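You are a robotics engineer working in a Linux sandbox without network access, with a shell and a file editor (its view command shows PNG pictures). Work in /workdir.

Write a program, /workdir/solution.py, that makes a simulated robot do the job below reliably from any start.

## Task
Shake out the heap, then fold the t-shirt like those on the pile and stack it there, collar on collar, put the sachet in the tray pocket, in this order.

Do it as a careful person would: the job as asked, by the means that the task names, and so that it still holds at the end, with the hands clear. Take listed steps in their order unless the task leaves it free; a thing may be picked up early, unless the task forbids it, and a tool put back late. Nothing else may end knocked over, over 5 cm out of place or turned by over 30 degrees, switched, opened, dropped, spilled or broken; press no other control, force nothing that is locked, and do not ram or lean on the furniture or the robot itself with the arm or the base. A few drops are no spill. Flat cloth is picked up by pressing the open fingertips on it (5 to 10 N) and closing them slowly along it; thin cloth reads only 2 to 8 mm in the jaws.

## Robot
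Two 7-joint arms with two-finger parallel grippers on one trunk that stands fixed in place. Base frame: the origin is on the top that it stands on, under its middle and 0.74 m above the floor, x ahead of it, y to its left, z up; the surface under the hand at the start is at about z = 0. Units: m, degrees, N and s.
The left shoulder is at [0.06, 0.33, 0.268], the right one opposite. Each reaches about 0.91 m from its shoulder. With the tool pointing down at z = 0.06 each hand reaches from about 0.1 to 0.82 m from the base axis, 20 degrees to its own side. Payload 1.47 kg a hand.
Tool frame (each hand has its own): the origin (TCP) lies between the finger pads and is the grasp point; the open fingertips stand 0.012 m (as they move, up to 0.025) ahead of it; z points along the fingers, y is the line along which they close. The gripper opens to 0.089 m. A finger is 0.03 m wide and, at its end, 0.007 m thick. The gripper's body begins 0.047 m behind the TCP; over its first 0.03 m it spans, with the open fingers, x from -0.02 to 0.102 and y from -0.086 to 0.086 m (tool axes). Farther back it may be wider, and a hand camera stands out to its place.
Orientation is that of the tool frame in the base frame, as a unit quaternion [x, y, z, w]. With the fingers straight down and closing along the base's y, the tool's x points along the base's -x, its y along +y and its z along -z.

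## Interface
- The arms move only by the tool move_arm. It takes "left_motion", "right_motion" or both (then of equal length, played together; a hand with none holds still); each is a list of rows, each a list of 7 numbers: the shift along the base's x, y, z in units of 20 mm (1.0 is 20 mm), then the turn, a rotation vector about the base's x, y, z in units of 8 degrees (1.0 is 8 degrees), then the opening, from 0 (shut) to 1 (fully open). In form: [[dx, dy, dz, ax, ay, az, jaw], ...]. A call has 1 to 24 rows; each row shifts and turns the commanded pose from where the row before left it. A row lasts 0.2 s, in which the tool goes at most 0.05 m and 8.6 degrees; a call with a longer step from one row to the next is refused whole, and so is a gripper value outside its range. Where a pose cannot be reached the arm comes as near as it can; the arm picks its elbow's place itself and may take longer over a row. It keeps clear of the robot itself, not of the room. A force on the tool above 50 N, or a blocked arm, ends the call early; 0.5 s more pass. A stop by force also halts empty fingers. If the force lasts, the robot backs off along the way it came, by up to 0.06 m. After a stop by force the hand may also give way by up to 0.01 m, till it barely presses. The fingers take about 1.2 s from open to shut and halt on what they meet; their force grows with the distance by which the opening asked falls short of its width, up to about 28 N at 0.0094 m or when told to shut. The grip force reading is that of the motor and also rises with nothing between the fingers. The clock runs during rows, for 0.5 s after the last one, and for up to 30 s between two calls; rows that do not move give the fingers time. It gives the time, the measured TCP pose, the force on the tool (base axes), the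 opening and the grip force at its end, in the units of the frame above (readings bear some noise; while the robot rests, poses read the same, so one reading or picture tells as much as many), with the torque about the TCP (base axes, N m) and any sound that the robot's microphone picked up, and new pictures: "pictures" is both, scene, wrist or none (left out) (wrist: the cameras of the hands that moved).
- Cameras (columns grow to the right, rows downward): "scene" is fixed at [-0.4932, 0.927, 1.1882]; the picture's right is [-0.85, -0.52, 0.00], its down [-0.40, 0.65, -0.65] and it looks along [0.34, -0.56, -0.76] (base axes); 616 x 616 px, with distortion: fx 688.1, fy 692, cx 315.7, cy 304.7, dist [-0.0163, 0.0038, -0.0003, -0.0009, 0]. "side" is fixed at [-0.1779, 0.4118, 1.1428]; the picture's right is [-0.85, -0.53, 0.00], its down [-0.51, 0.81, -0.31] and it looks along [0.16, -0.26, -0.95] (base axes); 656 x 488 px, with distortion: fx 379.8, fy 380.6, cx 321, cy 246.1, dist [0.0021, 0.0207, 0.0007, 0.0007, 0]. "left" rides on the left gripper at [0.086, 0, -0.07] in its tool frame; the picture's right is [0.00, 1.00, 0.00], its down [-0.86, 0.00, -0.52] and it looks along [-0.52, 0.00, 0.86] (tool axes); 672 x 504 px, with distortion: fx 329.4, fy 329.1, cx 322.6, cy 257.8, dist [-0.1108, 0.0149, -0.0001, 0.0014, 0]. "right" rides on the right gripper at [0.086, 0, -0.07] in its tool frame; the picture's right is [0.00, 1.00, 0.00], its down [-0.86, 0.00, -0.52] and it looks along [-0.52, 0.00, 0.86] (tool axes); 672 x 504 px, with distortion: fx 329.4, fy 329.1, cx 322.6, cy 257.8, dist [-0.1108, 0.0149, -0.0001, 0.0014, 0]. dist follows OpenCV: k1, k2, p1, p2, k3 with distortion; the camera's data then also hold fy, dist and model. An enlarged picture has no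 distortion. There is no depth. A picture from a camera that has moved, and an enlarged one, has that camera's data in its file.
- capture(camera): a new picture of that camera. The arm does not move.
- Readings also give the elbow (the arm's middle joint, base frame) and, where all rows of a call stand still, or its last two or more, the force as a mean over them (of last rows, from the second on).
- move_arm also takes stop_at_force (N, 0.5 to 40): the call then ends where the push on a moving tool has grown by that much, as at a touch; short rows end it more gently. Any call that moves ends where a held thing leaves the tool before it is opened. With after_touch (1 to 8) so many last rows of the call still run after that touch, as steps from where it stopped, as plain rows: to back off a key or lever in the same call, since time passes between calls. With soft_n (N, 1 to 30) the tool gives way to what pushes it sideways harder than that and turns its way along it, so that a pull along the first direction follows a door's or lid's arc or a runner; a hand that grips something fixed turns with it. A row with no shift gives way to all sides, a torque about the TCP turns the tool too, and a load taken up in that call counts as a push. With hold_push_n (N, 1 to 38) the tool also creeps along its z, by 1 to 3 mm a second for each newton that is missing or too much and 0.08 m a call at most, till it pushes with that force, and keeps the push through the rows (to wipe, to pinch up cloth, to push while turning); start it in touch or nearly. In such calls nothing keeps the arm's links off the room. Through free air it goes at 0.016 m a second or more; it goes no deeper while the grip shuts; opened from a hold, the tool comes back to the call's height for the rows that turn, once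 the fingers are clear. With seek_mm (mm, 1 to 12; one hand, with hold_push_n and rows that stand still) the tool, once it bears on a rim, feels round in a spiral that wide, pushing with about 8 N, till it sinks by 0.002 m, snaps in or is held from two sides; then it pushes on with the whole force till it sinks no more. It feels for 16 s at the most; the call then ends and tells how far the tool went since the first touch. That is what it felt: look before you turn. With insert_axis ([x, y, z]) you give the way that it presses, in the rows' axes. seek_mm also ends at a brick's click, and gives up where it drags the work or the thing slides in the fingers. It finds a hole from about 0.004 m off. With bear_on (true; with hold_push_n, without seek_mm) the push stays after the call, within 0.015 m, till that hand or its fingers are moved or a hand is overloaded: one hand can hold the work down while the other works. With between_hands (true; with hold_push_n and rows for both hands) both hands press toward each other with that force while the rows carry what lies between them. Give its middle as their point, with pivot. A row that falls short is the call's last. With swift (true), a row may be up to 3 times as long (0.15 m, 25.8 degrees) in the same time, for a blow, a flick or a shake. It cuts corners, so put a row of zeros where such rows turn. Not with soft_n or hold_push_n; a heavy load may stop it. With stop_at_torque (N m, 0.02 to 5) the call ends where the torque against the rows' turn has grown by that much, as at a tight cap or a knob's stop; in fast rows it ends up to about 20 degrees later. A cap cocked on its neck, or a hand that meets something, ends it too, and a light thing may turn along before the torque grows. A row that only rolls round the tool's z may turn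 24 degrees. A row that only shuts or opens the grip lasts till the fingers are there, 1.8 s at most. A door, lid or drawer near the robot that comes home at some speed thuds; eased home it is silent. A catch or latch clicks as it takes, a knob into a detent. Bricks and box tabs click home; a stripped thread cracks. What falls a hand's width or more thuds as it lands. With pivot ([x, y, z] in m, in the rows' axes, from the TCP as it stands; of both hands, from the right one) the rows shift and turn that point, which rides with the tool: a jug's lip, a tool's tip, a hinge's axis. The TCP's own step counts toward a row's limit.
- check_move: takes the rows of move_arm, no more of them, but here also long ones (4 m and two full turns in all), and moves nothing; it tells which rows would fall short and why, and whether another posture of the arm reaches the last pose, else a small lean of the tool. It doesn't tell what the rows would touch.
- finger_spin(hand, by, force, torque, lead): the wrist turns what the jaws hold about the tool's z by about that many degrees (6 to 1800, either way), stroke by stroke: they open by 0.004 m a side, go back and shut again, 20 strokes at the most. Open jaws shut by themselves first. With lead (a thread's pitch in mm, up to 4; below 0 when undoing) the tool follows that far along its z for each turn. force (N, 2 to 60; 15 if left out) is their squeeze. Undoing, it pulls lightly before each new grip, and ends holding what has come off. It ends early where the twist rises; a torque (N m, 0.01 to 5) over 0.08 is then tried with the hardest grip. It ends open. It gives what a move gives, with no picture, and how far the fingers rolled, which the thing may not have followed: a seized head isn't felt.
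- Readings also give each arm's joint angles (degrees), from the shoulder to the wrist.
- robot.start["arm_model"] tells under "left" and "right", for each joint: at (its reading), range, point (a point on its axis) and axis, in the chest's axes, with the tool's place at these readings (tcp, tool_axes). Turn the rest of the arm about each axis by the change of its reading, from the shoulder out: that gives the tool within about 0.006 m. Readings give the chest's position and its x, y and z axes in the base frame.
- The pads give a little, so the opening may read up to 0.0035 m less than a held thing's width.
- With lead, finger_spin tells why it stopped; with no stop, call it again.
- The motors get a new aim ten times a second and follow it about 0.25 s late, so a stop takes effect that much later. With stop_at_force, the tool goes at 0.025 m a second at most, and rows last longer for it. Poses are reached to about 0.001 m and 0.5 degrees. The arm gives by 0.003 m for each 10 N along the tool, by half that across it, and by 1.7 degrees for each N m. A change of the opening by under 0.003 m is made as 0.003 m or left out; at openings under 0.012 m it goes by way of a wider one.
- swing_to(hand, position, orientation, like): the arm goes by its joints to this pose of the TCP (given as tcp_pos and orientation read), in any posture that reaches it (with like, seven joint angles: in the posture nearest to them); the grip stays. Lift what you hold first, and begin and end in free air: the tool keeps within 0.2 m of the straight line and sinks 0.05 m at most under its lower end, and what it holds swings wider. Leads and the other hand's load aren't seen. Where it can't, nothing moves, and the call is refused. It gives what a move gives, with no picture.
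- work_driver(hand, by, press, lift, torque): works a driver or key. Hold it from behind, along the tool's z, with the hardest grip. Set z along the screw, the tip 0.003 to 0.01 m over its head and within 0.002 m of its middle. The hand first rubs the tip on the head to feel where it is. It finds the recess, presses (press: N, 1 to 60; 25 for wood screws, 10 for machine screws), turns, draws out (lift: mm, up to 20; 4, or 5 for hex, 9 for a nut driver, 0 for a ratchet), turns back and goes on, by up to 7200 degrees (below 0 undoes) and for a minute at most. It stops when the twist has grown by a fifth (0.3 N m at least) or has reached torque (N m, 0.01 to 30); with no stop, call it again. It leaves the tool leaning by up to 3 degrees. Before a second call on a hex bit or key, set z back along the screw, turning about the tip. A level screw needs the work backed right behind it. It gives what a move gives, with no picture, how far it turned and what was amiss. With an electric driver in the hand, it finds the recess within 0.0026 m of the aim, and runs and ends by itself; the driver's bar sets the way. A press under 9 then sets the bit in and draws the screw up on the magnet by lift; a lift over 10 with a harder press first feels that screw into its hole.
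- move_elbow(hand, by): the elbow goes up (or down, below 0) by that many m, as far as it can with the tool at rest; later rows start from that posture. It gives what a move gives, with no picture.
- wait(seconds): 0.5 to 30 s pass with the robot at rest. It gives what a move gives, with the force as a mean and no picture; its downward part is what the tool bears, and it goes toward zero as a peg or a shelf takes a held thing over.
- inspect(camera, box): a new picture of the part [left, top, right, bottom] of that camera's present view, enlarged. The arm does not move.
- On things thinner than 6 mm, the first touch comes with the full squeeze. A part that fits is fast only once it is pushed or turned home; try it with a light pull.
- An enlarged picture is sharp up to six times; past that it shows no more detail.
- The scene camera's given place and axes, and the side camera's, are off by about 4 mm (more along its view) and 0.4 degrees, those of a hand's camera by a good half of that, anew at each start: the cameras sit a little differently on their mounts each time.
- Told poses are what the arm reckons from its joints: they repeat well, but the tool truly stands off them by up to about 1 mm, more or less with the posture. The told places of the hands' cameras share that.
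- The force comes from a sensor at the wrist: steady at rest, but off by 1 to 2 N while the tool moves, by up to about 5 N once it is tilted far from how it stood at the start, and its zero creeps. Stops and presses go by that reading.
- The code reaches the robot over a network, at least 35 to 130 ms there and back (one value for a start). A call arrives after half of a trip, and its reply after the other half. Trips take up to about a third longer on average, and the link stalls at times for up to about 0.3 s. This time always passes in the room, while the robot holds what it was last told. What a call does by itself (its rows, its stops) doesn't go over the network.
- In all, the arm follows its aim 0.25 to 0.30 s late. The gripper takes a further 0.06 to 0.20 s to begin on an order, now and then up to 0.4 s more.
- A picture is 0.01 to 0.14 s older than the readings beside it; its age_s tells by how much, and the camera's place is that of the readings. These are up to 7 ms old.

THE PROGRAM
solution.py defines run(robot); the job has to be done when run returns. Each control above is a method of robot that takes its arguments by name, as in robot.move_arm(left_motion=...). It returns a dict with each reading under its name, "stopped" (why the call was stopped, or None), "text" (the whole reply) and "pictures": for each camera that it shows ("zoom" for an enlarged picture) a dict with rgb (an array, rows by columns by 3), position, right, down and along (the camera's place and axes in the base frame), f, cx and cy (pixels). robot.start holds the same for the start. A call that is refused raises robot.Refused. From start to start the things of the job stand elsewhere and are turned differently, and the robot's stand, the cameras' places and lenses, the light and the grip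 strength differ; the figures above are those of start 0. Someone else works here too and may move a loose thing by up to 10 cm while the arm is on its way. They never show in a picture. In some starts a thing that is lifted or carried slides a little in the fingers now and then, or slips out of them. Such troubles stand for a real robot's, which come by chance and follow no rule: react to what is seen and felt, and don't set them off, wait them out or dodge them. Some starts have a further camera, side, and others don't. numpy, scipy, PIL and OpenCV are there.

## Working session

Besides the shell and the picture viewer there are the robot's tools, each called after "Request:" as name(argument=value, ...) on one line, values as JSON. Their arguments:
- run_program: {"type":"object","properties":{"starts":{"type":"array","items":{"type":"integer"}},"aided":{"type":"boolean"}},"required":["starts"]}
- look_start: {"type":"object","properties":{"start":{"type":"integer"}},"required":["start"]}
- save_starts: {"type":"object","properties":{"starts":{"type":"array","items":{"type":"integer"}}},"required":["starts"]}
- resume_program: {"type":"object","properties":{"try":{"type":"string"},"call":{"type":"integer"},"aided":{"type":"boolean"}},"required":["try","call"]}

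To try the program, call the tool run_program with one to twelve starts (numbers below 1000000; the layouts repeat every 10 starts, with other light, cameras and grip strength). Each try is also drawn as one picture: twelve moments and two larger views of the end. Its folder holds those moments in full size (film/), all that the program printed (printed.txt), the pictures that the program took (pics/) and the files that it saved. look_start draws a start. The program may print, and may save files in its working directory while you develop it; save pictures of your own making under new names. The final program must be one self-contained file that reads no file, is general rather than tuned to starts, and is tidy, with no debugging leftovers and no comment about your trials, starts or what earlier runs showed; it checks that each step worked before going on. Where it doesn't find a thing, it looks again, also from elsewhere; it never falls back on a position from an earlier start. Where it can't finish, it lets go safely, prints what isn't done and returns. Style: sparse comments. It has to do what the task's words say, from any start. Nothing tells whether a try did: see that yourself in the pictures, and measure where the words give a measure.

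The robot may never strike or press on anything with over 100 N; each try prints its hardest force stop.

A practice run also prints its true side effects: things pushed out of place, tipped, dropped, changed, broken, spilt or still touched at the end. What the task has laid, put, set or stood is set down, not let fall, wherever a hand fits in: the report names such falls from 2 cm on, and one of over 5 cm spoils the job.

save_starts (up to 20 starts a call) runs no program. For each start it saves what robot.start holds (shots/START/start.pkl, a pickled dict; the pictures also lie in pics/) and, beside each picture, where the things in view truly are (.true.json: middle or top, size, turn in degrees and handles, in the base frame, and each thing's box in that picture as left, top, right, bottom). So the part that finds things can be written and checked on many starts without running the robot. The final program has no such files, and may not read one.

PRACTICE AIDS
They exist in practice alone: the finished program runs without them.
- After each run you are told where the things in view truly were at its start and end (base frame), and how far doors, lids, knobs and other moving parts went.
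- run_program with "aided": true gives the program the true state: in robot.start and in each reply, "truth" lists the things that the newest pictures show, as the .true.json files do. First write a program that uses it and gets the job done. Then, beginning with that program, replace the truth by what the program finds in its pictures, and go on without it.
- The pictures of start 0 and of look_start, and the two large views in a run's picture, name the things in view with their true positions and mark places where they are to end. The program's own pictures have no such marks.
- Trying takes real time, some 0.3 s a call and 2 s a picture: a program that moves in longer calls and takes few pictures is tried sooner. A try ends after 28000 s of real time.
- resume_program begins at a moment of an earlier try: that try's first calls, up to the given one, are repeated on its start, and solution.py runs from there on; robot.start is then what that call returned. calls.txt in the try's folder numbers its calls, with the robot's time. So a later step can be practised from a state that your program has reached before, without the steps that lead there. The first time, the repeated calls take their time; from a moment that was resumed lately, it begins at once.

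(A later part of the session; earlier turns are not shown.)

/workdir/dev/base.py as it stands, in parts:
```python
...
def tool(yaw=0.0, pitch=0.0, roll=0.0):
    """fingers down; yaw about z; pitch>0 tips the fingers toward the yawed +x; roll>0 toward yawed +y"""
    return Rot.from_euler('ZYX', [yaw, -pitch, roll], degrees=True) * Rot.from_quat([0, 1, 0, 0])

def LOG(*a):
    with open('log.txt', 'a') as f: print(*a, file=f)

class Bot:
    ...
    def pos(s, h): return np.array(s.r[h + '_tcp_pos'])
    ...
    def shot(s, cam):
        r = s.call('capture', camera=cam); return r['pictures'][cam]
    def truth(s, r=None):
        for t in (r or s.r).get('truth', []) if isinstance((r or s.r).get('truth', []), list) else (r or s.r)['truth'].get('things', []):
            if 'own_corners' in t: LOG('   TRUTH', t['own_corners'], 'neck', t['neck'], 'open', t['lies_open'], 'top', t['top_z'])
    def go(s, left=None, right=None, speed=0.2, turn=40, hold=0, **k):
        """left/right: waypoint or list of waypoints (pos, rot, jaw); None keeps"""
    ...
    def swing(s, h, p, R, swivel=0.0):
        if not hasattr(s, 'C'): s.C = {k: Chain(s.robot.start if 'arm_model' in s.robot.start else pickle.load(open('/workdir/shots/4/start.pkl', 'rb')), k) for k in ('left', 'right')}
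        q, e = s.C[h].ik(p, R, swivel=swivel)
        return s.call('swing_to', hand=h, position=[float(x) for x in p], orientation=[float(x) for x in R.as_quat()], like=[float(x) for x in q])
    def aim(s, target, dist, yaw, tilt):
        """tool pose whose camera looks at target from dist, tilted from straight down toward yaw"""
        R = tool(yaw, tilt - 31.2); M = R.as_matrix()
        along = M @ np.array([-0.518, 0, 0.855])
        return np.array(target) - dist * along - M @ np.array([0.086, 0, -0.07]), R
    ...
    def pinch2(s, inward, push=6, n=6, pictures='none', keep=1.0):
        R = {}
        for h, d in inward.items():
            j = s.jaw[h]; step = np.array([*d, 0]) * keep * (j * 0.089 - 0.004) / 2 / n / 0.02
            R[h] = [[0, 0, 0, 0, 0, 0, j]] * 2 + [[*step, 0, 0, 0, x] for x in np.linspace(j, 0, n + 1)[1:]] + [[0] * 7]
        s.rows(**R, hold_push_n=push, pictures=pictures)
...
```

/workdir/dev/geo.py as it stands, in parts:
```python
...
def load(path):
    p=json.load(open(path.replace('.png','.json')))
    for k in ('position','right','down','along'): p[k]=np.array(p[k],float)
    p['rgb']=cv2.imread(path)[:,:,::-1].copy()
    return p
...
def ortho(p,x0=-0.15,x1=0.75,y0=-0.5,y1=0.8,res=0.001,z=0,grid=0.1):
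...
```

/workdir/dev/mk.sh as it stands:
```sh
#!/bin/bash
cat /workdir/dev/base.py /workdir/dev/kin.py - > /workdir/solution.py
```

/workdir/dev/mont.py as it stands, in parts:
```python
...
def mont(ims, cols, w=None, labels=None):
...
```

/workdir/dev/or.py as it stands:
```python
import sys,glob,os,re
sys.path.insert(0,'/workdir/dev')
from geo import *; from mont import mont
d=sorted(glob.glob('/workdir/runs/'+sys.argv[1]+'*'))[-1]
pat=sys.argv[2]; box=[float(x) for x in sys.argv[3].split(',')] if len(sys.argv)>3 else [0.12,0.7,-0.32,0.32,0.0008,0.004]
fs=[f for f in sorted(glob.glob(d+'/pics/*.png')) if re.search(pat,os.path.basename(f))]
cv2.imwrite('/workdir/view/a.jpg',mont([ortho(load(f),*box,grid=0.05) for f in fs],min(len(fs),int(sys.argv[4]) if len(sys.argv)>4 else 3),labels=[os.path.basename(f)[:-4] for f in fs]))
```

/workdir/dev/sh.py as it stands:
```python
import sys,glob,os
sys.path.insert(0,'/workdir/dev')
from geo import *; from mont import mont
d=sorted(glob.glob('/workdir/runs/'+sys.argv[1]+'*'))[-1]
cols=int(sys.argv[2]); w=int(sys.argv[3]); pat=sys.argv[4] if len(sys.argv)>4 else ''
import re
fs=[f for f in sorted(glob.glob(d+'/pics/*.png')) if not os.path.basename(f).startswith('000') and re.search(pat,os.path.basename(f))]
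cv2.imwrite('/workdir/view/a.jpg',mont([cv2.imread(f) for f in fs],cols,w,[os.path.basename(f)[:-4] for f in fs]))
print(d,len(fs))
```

View /workdir/view/a.jpg

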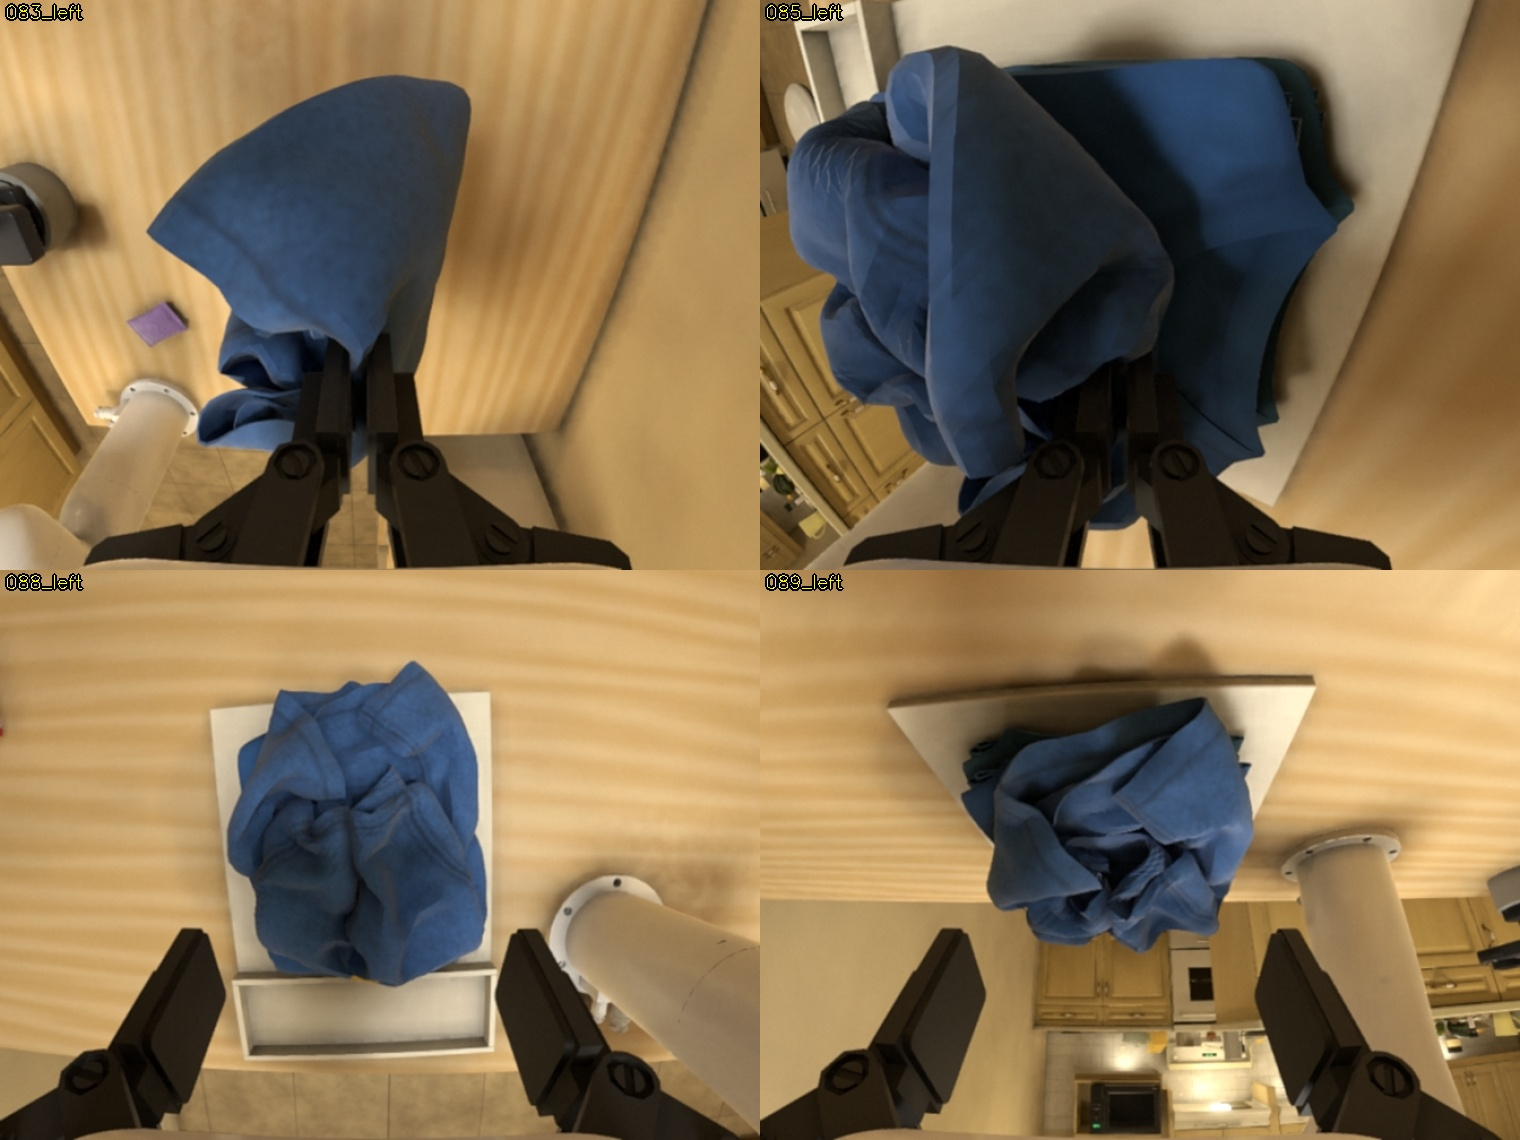

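```bash
cd /workdir; dev/mk.sh <<'EOF'

def run(robot):
    b = Bot(robot)
    yc = -0.010; xi = 0.25; op = 0.055
    H = {'left': (1, 270), 'right': (-1, 90)}
    R = lambda h, t=0: tool(H[h][1], 0, H[h][0] * t)
    for h in H: b.swing(h, [0.27, H[h][0] * 0.15, 0.2], R(h))
    b.go(**{h: [([xi - op / 2, yc + H[h][0] * 0.066, 0.1], R(h, 3), op / 0.089), ([xi - op / 2, yc + H[h][0] * 0.066, 0.031],)] for h in H}, pictures='wrist')
    b.pinch2({h: [1, 0] for h in H}, pictures='wrist'); b.truth()
    x1 = 0.605
    W = {}
    for h in H:
        p0 = b.pos(h); c, a = (p0[0] + x1) / 2, (x1 - p0[0]) / 2
        W[h] = [([c - a * np.cos(t), yc + H[h][0] * 0.068, 0.028 + 0.12 * np.sin(t) + 0.035 * t / np.pi], R(h, 10 * t / np.pi)) for t in np.linspace(0, np.pi, 9)[1:]]
    b.go(**{h: W[h][:4] for h in H}, speed=0.15, pictures='both')
    b.go(**{h: W[h][4:] for h in H}, speed=0.15, pictures='both'); b.truth()
    b.go(**{h: (None, None, 0.25) for h in H})
    b.go(**{h: [([x1 + 0.05, yc + H[h][0] * 0.068, 0.058], R(h, 14)), ([x1 + 0.05, yc + H[h][0] * 0.068, 0.12],)] for h in H}, speed=0.08, pictures='wrist')
    b.go(**{h: ([0.5, H[h][0] * 0.15, 0.22], R(h), 1) for h in H}, speed=0.24, pictures='wrist'); b.truth()
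EOF
```

```text
(no output)
```

Request:
resume_program(try="008_start4", call=42, aided=true)

```text
start 4: the program ran to its end; ended at 129 s after 9 calls; force stops 0; side effects: none; picture: runs/011_start4/film.png
truly, at the start (base frame, m): blue t-shirt middle [0.336, -0.162, 0.028], its own corners (two of the hem, then the upper outer ends) [[0.272, -0.146, 0.002], [0.304, -0.233, 0.002], [0.335, -0.259, 0.001], [0.289, -0.081, 0.001]], the middle of its top edge [0.436, -0.179, 0.002], 20% lying open; sachet middle [0.11, -0.163, 0.011], turned -64.0 degrees; tray pocket top [-0.014, 0.571, 0.008], turned 93.0 degrees; crank wheel middle [0.434, 0.2, 0.775], turned -90.0 degrees; lid board middle [0.519, 0.135, 0.746], turned -90.0 degrees
truly, at the end (base frame, m): blue t-shirt middle [0.547, -0.008, 0.015], its own corners (two of the hem, then the upper outer ends) [[0.624, 0.035, 0.014], [0.62, -0.042, 0.008], [0.573, 0.015, 0.019], [0.514, 0.037, 0.019]], the middle of its top edge [0.675, -0.013, 0.002], 30% lying open; sachet middle [0.11, -0.163, 0.011], turned -64.0 degrees; tray pocket top [-0.014, 0.571, 0.008], turned 93.0 degrees
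```

```bash
cd /workdir; cat runs/011_start4/log.txt | cut -c1-220; python3 dev/sh.py 011 4 480 '.'
```

```text
#1 swing_to t=108.6 real=8.1 stop=None
     l [0.2698, 0.15, 0.2005] w=0.0887 g=0.1 F=[-0.1, 0.2, -0.2] q=[37.9, -38.3, 2.5, 154.8, 1.7, 63.6, 129.0]
#2 swing_to t=114.8 real=8.4 stop=None
     r [0.2704, -0.1504, 0.2002] w=0.0887 g=0.0 F=[0.0, 0.6, 0.2] q=[37.5, -38.2, 2.8, 154.7, 1.7, 63.6, 129.1]
#3 move_arm t=116.6 real=8.8 stop=None
     l [0.2227, 0.0555, 0.0306] w=0.0544 g=0.4 F=[0.1, 0.0, 0.3] q=[37.7, -3.5, 22.9, 161.1, -3.0, 20.7, 153.4]
     r [0.2224, -0.0755, 0.0316] w=0.0544 g=0.1 F=[-0.3, 0.7, 0.6] q=[37.9, -6.9, 21.6, 164.5, 1.3, 20.3, 148.2]
#4 move_arm t=119.1 real=26.6 stop=None
     l [0.2486, 0.0542, 0.0305] w=0.0037 g=26.0 F=[-1.3, -0.6, 6.0] q=[35.1, -1.0, 21.1, 158.6, -6.1, 20.3, 151.8]
     r [0.2482, -0.0742, 0.029] w=0.0061 g=12.7 F=[-1.1, 0.0, 7.1] q=[34.4, -3.4, 20.3, 161.8, -3.5, 19.5, 147.6]
   TRUTH [[0.625, 0.033, 0.017], [0.621, -0.04, 0.012], [0.313, 0.019, 0.008], [0.323, -0.025, 0.014]] neck [0.242, -0.014, 0.005] open 0.47 top 0.039
#5 move_arm t=121.7 real=36.6 stop=None
     l [0.4265, 0.0597, 0.1632] w=0.0037 g=27.7 F=[-0.2, -3.0, -0.3] q=[26.0, -0.5, 11.6, 129.8, -4.0, 47.2, 130.2]
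     r [0.427, -0.0797, 0.1624] w=0.0044 g=27.2 F=[-0.2, 2.8, -0.3] q=[25.4, -2.7, 9.9, 132.5, -3.0, 46.3, 127.6]
#6 move_arm t=124.3 real=27.8 stop=None
     l [0.6058, 0.057, 0.0636] w=0.0037 g=28.1 F=[0.2, -1.5, 0.4] q=[23.6, 32.8, 4.6, 102.8, -12.4, 36.2, 126.6]
     r [0.6051, -0.0778, 0.0635] w=0.0044 g=27.4 F=[0.2, 1.7, 0.5] q=[22.5, 31.1, 3.6, 105.8, -10.9, 34.5, 123.8]
   TRUTH [[0.625, 0.035, 0.016], [0.619, -0.042, 0.012], [0.573, 0.015, 0.018], [0.514, 0.037, 0.019]] neck [0.605, -0.015, 0.036] open 0.25 top 0.063
#7 move_arm t=125.5 real=10.7 stop=None
     l [0.6049, 0.0574, 0.0623] w=0.0224 g=0.1 F=[0.0, 0.1, -0.2] q=[23.6, 32.8, 4.6, 102.9, -12.4, 36.1, 126.5]
     r [0.6046, -0.0779, 0.0627] w=0.0224 g=0.1 F=[-0.1, 0.0, 0.2] q=[22.5, 31.1, 3.6, 105.9, -10.9, 34.4, 123.8]
#8 move_arm t=127.6 real=15.5 stop=None
     l [0.65, 0.0574, 0.1137] w=0.0207 g=0.1 F=[-8.3, 0.0, -5.4] q=[23.7, 33.2, 3.2, 94.2, -12.1, 40.9, 124.3]
     r [0.6502, -0.0768, 0.1139] w=0.0207 g=0.0 F=[-8.3, 0.5, -4.8] q=[22.9, 31.8, 2.1, 96.4, -10.9, 40.2, 121.7]
#9 move_arm t=129.2 real=7.1 stop=None
     l [0.5046, 0.151, 0.2262] w=0.0887 g=0.1 F=[-0.3, 0.1, -0.4] q=[16.9, 1.5, 5.0, 115.7, 0.0, 62.1, 112.4]
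     r [0.5039, -0.1508, 0.2266] w=0.0887 g=0.0 F=[0.0, -0.1, -0.2] q=[17.7, 1.4, 4.2, 115.8, 0.1, 62.1, 112.4]
   TRUTH [[0.624, 0.035, 0.014], [0.62, -0.042, 0.008], [0.573, 0.015, 0.019], [0.514, 0.037, 0.019]] neck [0.675, -0.013, 0.002] open 0.3 top 0.047
/workdir/runs/011_start4 16
```

View /workdir/view/a.jpg

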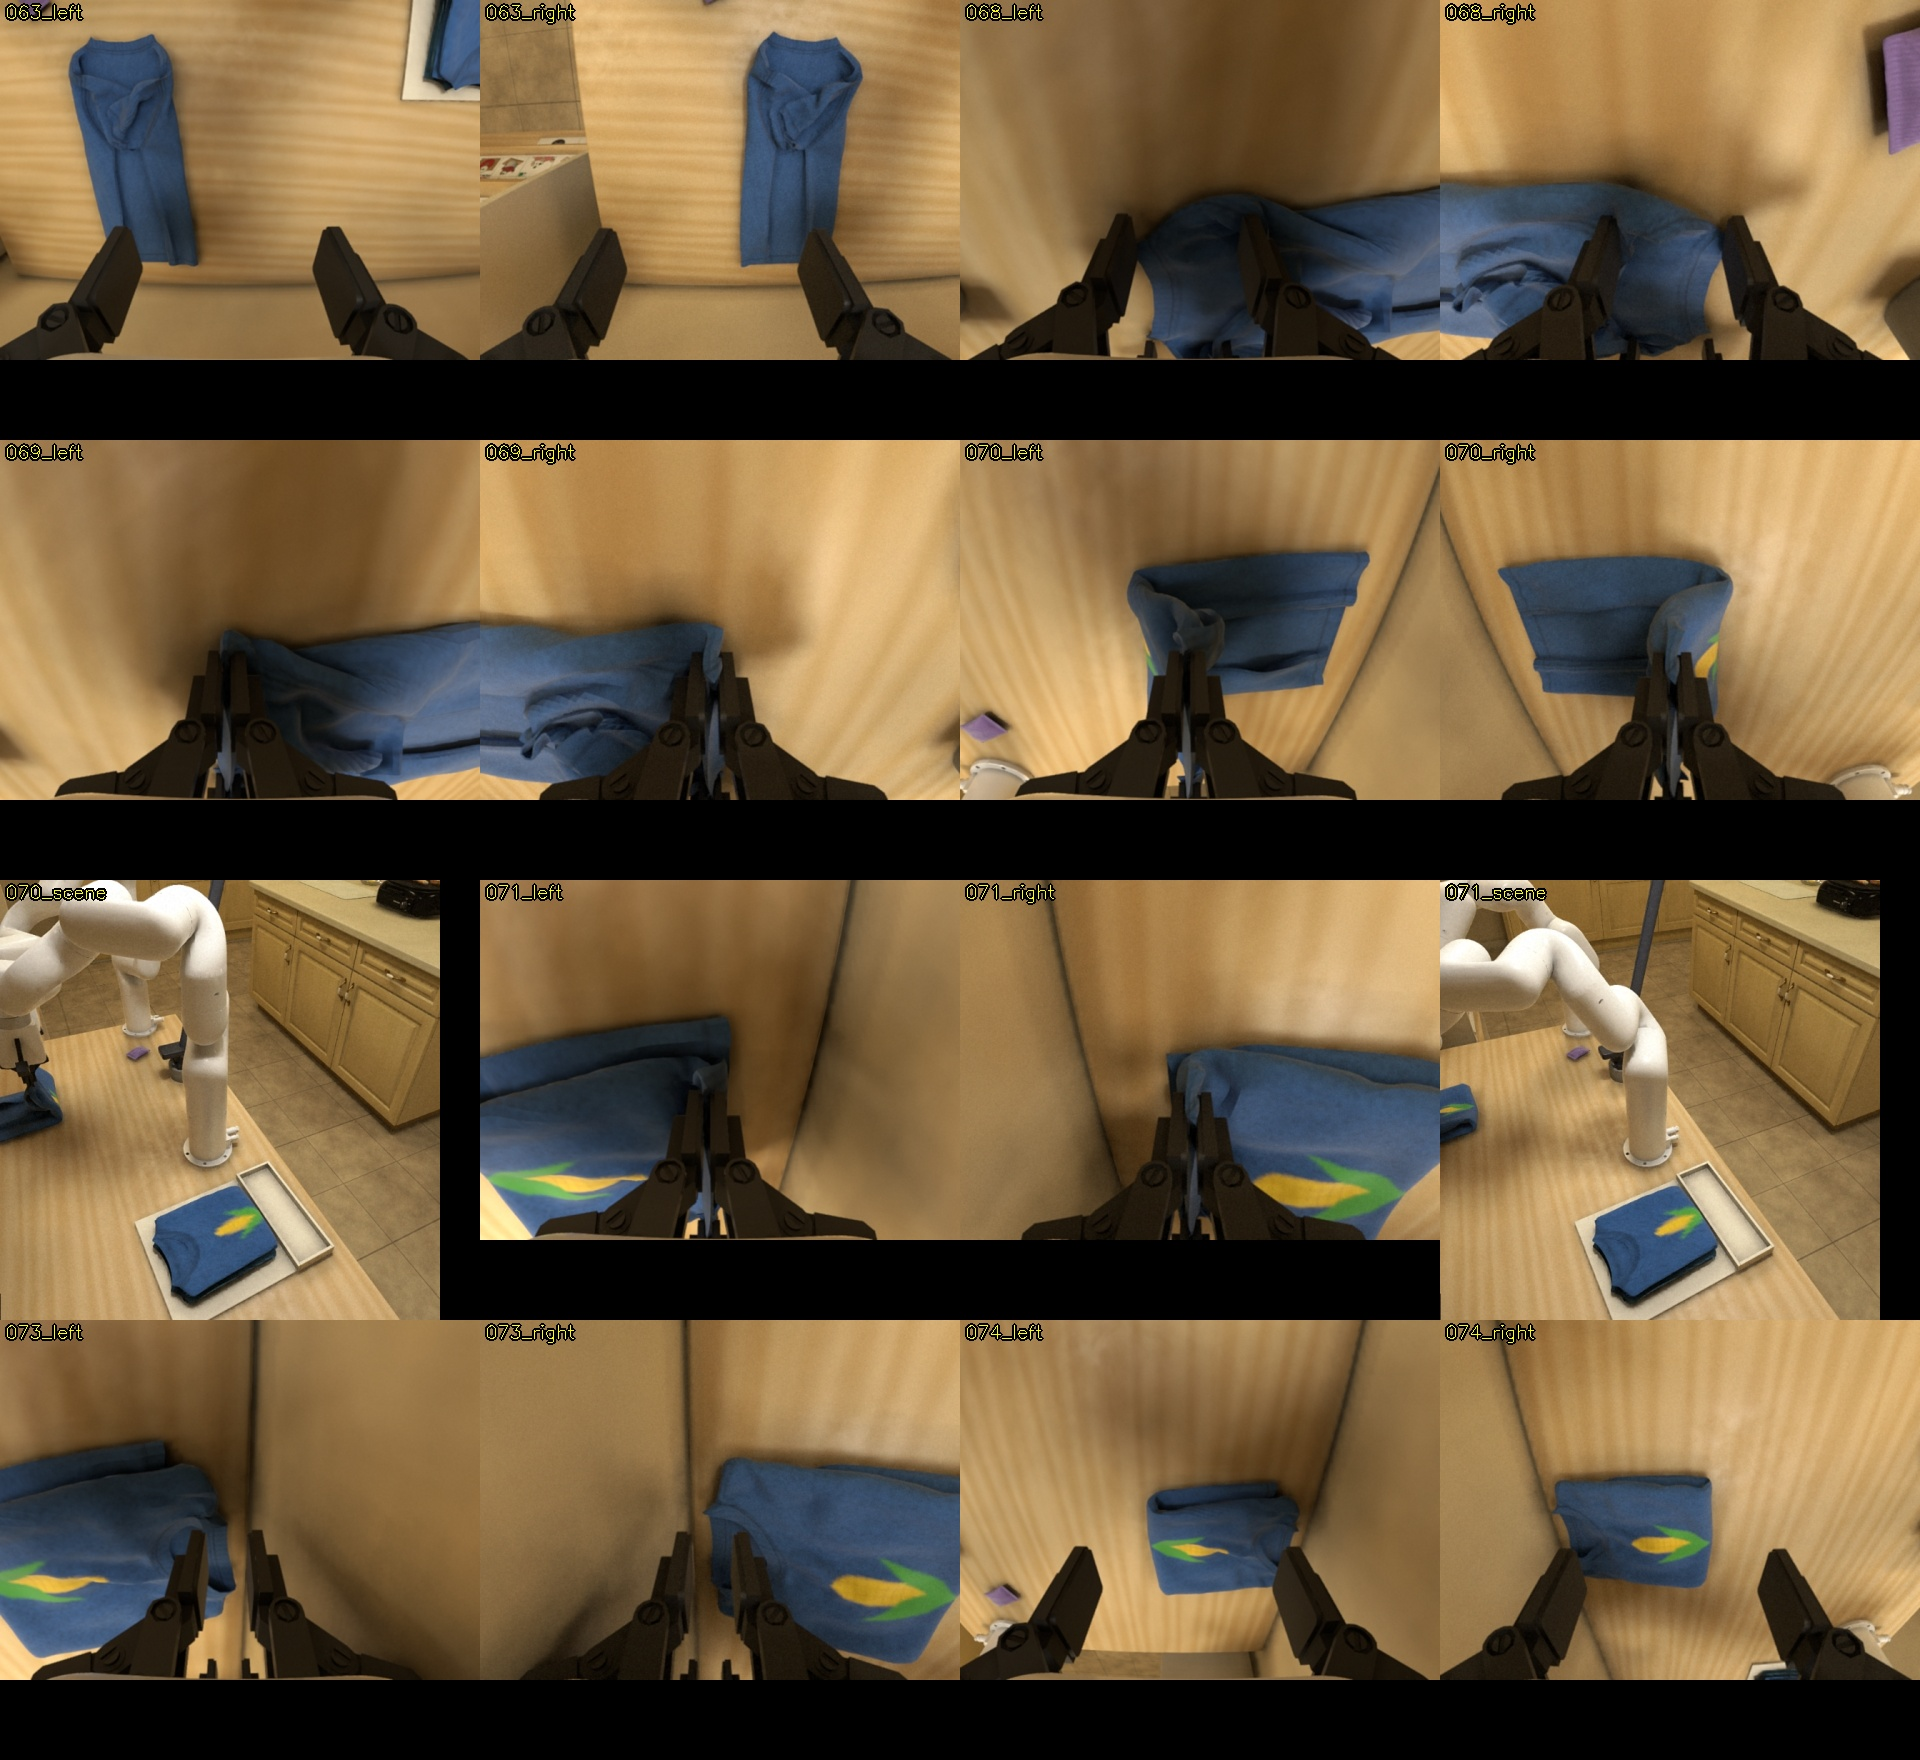

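```bash
cd /workdir; python3 dev/or.py 011 '074_(left|right)' 0.38,0.72,-0.16,0.16,0.0005,0.025; cat runs/011_start4/calls.txt | tail -3
```

```text
49 125.5 s move_arm
50 127.6 s move_arm
51 129.2 s move_arm
```

View /workdir/view/a.jpg

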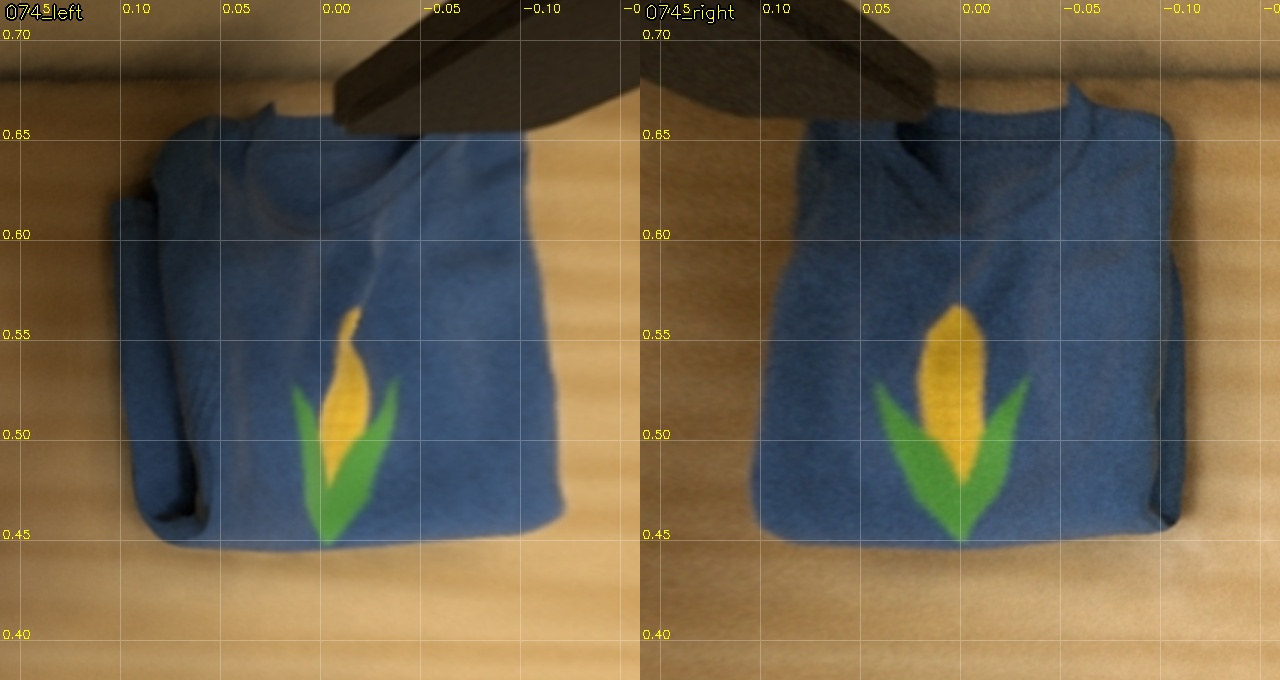

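```bash
cd /workdir; dev/mk.sh <<'EOF'

def run(robot):
    b = Bot(robot)
    b.swing('right', [0.33, -0.25, 0.25], tool(90))
    op = 0.045; xi = 0.447 + 0.033; yc = -0.006
    b.go(left=[([xi - op / 2, yc, 0.1], tool(270, 0, 3), op / 0.089), ([xi - op / 2, yc, 0.033],)], pictures='wrist')
    b.pinch2({'left': [1, 0]}, keep=0.3, pictures='wrist'); b.truth()
    from scipy.interpolate import CubicSpline
    p0 = b.pos('left')
    K = np.array([p0[:2], [0.40, 0.02], [0.36, 0.10], [0.37, 0.20], [0.42, 0.32], [0.46, 0.43], [0.455, 0.53], [0.39, 0.60], [0.30, 0.605], [0.18, 0.583], [0.055, 0.571]])
    s = np.r_[0, np.cumsum(np.linalg.norm(np.diff(K, axis=0), axis=1))]
    P = CubicSpline(s, K)(np.linspace(0, s[-1], 33))
    tail = p0[:2] + [0.15, 0]; W = []
    for p in P[1:]:
        d = (p - tail) / np.linalg.norm(p - tail); tail = p - 0.15 * d
        head = np.degrees(np.arctan2(d[1], d[0])) % 360
        z = 0.045 if p[1] < 0.45 else np.interp(p[0], [0.055, 0.2, 0.36, 0.46], [0.09, 0.125, 0.125, 0.045])
        W.append(([p[0], p[1], z], tool(head + 90)))
        LOG(np.round(p, 3), round(head), z)
    b.go(left=W[:12], speed=0.2, turn=42, pictures='both'); b.truth()
    b.go(left=W[12:22], speed=0.2, turn=42, pictures='both'); b.truth()
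    p, R = b.aim([0.3, 0.58, 0.05], 0.4, 110, 65); b.swing('right', p, R); b.shot('right')
    b.go(left=W[22:26], speed=0.2, turn=42, pictures='both'); b.truth(); b.shot('right')
    b.go(left=W[26:], speed=0.2, turn=42, pictures='both'); b.truth(); b.shot('right')
    b.go(left=(None, None, 0.4))
    p = b.pos('left')
    b.go(left=(p + [-0.01, 0, 0.06],), pictures='both')
    p, R = b.aim([0.14, 0.57, 0.05], 0.3, 180, 10); b.jaw['left'] = 1
    b.swing('right', [0.33, -0.25, 0.25], tool(90))
    b.go(left=(p, R), pictures='wrist')
    p, R = b.aim([0.15, 0.57, 0.05], 0.3, 180, 65); b.go(left=(p, R), pictures='wrist'); b.truth()
EOF
```

```text
(no output)
```

Request:
resume_program(try="011_start4", call=51, aided=true)

```text
start 4: the program ran to its end; ended at 165 s after 16 calls; force stops 0; side effects: none; picture: runs/012_start4/film.png
truly, at the start (base frame, m): blue t-shirt middle [0.336, -0.162, 0.028], its own corners (two of the hem, then the upper outer ends) [[0.272, -0.146, 0.002], [0.304, -0.233, 0.002], [0.335, -0.259, 0.001], [0.289, -0.081, 0.001]], the middle of its top edge [0.436, -0.179, 0.002], 20% lying open; sachet middle [0.11, -0.163, 0.011], turned -64.0 degrees; tray pocket top [-0.014, 0.571, 0.008], turned 93.0 degrees; crank wheel middle [0.434, 0.2, 0.775], turned -90.0 degrees; lid board middle [0.519, 0.135, 0.746], turned -90.0 degrees
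truly, at the end (base frame, m): blue t-shirt middle [0.142, 0.568, 0.065], its own corners (two of the hem, then the upper outer ends) [[0.23, 0.594, 0.06], [0.213, 0.528, 0.07], [0.173, 0.589, 0.065], [0.118, 0.613, 0.065]], the middle of its top edge [0.258, 0.535, 0.05], 26% lying open; sachet middle [0.11, -0.163, 0.011], turned -64.0 degrees; tray pocket top [-0.014, 0.571, 0.008], turned 93.0 degrees; folded t-shirt middle [0.134, 0.577, 0.039], turned -88.0 degrees; folded t-shirt middle [0.157, 0.581, 0.018], turned -88.0 degrees; linen tray middle [0.111, 0.577, 0.013], turned -87.0 degrees
```

```bash
cd /workdir; cat runs/012_start4/log.txt | grep -v '^\[' | cut -c1-220; python3 dev/sh.py 012 4 480 '.'
```

```text
#1 swing_to t=130.8 real=1.5 stop=None
     r [0.3297, -0.25, 0.25] w=0.0887 g=0.1 F=[0.2, 0.4, -0.1] q=[15.2, -39.2, 1.0, 147.1, 0.7, 72.0, 105.7]
#2 move_arm t=133.0 real=4.7 stop=None
     l [0.4585, -0.0065, 0.0341] w=0.0445 g=0.0 F=[-0.2, 0.1, 0.2] q=[31.0, 25.7, 9.7, 118.9, -10.5, 33.8, 138.5]
#3 move_arm t=141.8 real=72.8 stop=None
     l [0.4646, -0.0066, 0.0288] w=0.0071 g=5.6 F=[-1.2, 0.6, 5.8] q=[31.2, 27.1, 9.2, 117.6, -10.9, 33.7, 138.2]
   TRUTH [[0.62, 0.035, 0.015], [0.615, -0.041, 0.008], [0.565, 0.014, 0.019], [0.509, 0.036, 0.018]] neck [0.668, -0.013, 0.002] open 0.28 top 0.046
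#4 move_arm t=145.6 real=29.4 stop=None
     l [0.4194, 0.3223, 0.0418] w=0.0041 g=28.0 F=[0.0, 0.2, -0.4] q=[3.6, 1.5, -2.3, 151.8, 0.0, 26.6, 4.4]
   TRUTH [[0.443, 0.156, 0.015], [0.367, 0.169, 0.008], [0.428, 0.213, 0.018], [0.457, 0.267, 0.018]] neck [0.391, 0.114, 0.002] open 0.28 top 0.045
#5 move_arm t=148.4 real=18.3 stop=None
     l [0.3772, 0.6029, 0.1102] w=0.0041 g=28.0 F=[-0.1, 0.3, -0.8] q=[-19.4, 1.0, -21.3, 137.2, 0.5, 42.2, -20.4]
   TRUTH [[0.459, 0.491, 0.014], [0.382, 0.472, 0.008], [0.424, 0.532, 0.018], [0.425, 0.588, 0.036]] neck [0.426, 0.427, 0.002] open 0.25 top 0.104
#6 swing_to t=150.8 real=15.2 stop=None
     r [0.3863, 0.3435, 0.2082] w=0.0887 g=0.0 F=[0.3, 0.6, 0.1] q=[57.7, 43.9, 0.2, 66.0, 33.0, 52.7, 111.4]
#7 capture t=None real=1.7 stop=None
#8 move_arm t=152.8 real=15.6 stop=None
     l [0.2481, 0.5961, 0.1249] w=0.0041 g=27.8 F=[0.1, 0.1, -0.6] q=[-31.8, -20.7, -23.7, 154.5, -11.3, 44.9, 12.7]
   TRUTH [[0.379, 0.58, 0.014], [0.346, 0.513, 0.009], [0.333, 0.584, 0.024], [0.288, 0.619, 0.043]] neck [0.405, 0.51, 0.002] open 0.24 top 0.119
#9 capture t=None real=2.4 stop=None
#10 move_arm t=154.8 real=21.7 stop=None
     l [0.0553, 0.5704, 0.0901] w=0.0041 g=28.0 F=[0.8, 0.2, 0.3] q=[-63.0, -39.3, -34.9, 171.1, -29.7, 46.9, 14.4]
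   TRUTH [[0.231, 0.594, 0.06], [0.213, 0.529, 0.071], [0.173, 0.589, 0.066], [0.118, 0.613, 0.064]] neck [0.258, 0.535, 0.052] open 0.25 top 0.091
#11 capture t=None real=3.9 stop=None
#12 move_arm t=156.4 real=10.6 stop=None
     l [0.0546, 0.5705, 0.0902] w=0.036 g=0.1 F=[-0.2, 0.1, -0.1] q=[-63.0, -39.2, -35.0, 171.0, -29.8, 46.9, 14.3]
#13 move_arm t=157.6 real=9.0 stop=None
     l [0.0446, 0.5707, 0.1508] w=0.036 g=0.0 F=[-0.1, 0.1, -0.5] q=[-63.7, -49.6, -30.3, 165.1, -25.8, 62.8, 12.3]
#14 swing_to t=160.0 real=2.5 stop=None
     r [0.3305, -0.25, 0.2502] w=0.0887 g=0.0 F=[-0.1, 0.3, -0.1] q=[16.4, -39.0, 0.0, 147.0, 0.1, 72.1, 106.5]
#15 move_arm t=162.7 real=3.8 stop=None
     l [0.1372, 0.5696, 0.2479] w=0.0887 g=0.1 F=[-0.3, 0.2, -0.4] q=[-33.4, -70.1, -42.1, 154.7, -22.6, 76.0, -52.2]
#16 move_arm t=164.7 real=3.3 stop=None
     l [0.3122, 0.5704, 0.167] w=0.0887 g=0.0 F=[-0.3, 0.7, -0.3] q=[-9.2, 4.3, -23.4, 123.5, -16.0, 82.1, -26.3]
   TRUTH [[0.23, 0.594, 0.06], [0.213, 0.528, 0.07], [0.173, 0.589, 0.065], [0.118, 0.613, 0.065]] neck [0.258, 0.535, 0.05] open 0.26 top 0.091
/workdir/runs/012_start4 19
```

View /workdir/view/a.jpg

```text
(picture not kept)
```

```bash
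cd /workdir; grep -l "folded t-shirt" -r shots runs --include=*.json | head; python3 - <<'EOF'
import json,glob
for k in range(10):
    names=set()
    for f in glob.glob(f'shots/{k}/pics/*.true.json'):
        for t in json.load(open(f))['things']:
            names.add(t['name'])
            if t['name']=='tray pocket': pk=t
    print(k,names,pk)
EOF
python3 - <<'EOF'
import sys; sys.path.insert(0,'/workdir/dev')
from geo import *; from mont import mont
ims=[ortho(load(f),-0.08,0.33,0.42,0.73,0.0006,z,grid=0.05) for f,z in (('/workdir/runs/002_start4/pics/007_left.png',0.045),('/workdir/runs/012_start4/pics/093_left.png',0.045),('/workdir/runs/012_start4/pics/093_left.png',0.07))]
cv2.imwrite('/workdir/view/a.jpg',mont(ims,3))
EOF
```

```text
0 {'sachet', 'blue t-shirt', 'crank wheel', 'tray pocket', 'lid board'} {'name': 'tray pocket', 'top': [0.001, 0.541, 0.008], 'size': [0.234, 0.074], 'yaw': 92.0}
1 {'tray pocket', 'blue t-shirt', 'sachet'} {'name': 'tray pocket', 'top': [-0.014, 0.533, 0.008], 'size': [0.234, 0.074], 'yaw': 95.0}
2 {'sachet', 'blue t-shirt', 'crank wheel', 'tray pocket', 'lid board'} {'name': 'tray pocket', 'top': [0.008, 0.574, 0.008], 'size': [0.234, 0.074], 'yaw': 88.0}
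3 {'tray pocket', 'blue t-shirt', 'sachet'} {'name': 'tray pocket', 'top': [-0.013, 0.545, 0.008], 'size': [0.234, 0.074], 'yaw': 100.0}
4 {'sachet', 'blue t-shirt', 'crank wheel', 'tray pocket', 'lid board'} {'name': 'tray pocket', 'top': [-0.014, 0.571, 0.008], 'size': [0.234, 0.074], 'yaw': 93.0}
5 {'sachet', 'blue t-shirt', 'crank wheel', 'tray pocket', 'lid board'} {'name': 'tray pocket', 'top': [0.022, 0.523, 0.008], 'size': [0.234, 0.074], 'yaw': 106.0}
6 {'sachet', 'blue t-shirt', 'crank wheel', 'tray pocket', 'lid board'} {'name': 'tray pocket', 'top': [0.019, 0.575, 0.008], 'size': [0.234, 0.074], 'yaw': 88.0}
7 {'tray pocket', 'blue t-shirt', 'sachet'} {'name': 'tray pocket', 'top': [-0.006, 0.576, 0.008], 'size': [0.234, 0.074], 'yaw': 88.0}
8 {'tray pocket', 'blue t-shirt', 'sachet'} {'name': 'tray pocket', 'top': [0.025, 0.549, 0.008], 'size': [0.234, 0.074], 'yaw': 88.0}
9 {'sachet', 'blue t-shirt', 'crank wheel', 'tray pocket', 'lid board', 'churn lid'} {'name': 'tray pocket', 'top': [-0.011, 0.545, 0.008], 'size': [0.234, 0.074], 'yaw': 99.0}
```

View /workdir/view/a.jpg

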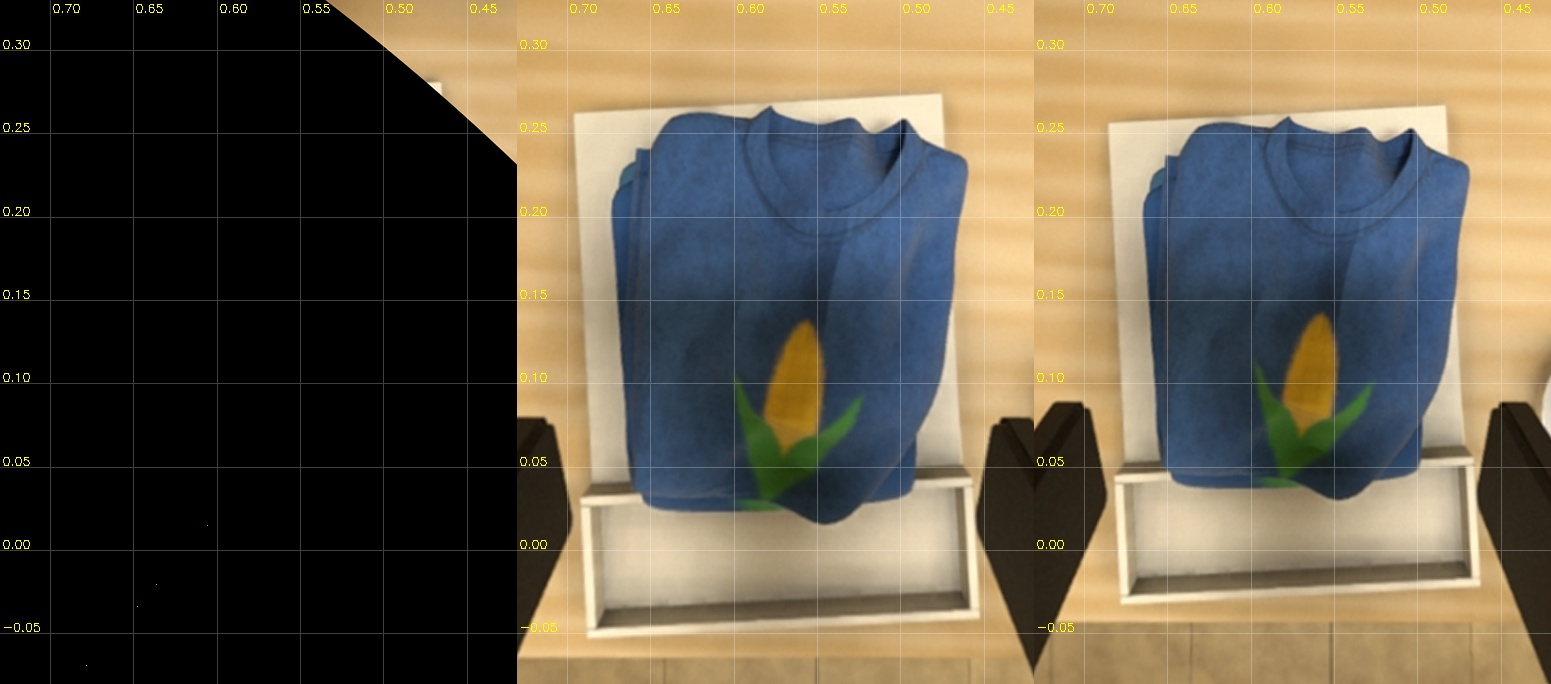

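View /workdir/runs/012_start4/film.png

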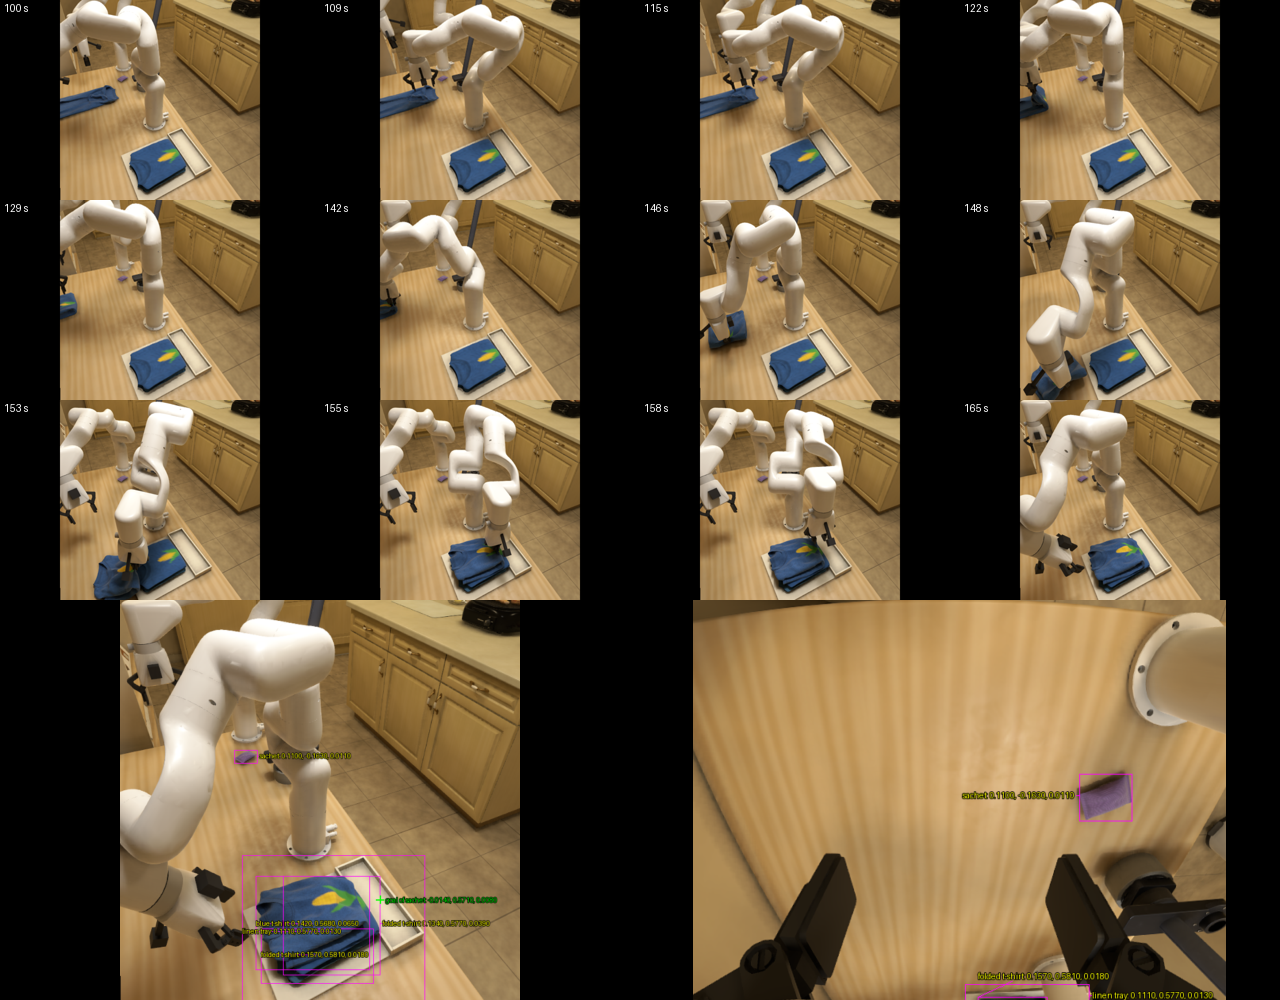

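```bash
cd /workdir; python3 - <<'EOF'
import sys; sys.path.insert(0,'/workdir/dev')
from geo import *; from mont import mont
ims=[ortho(load(f'/workdir/runs/012_start4/pics/{n}.png'),-0.08,0.36,0.42,0.73,0.0007,0.045,grid=0.05) for n in ('083_scene','086_scene','088_scene','091_scene','085_right','087_right','089_right','086_left')]
cv2.imwrite('/workdir/view/a.jpg',mont(ims,4))
EOF
```

```text
(no output)
```

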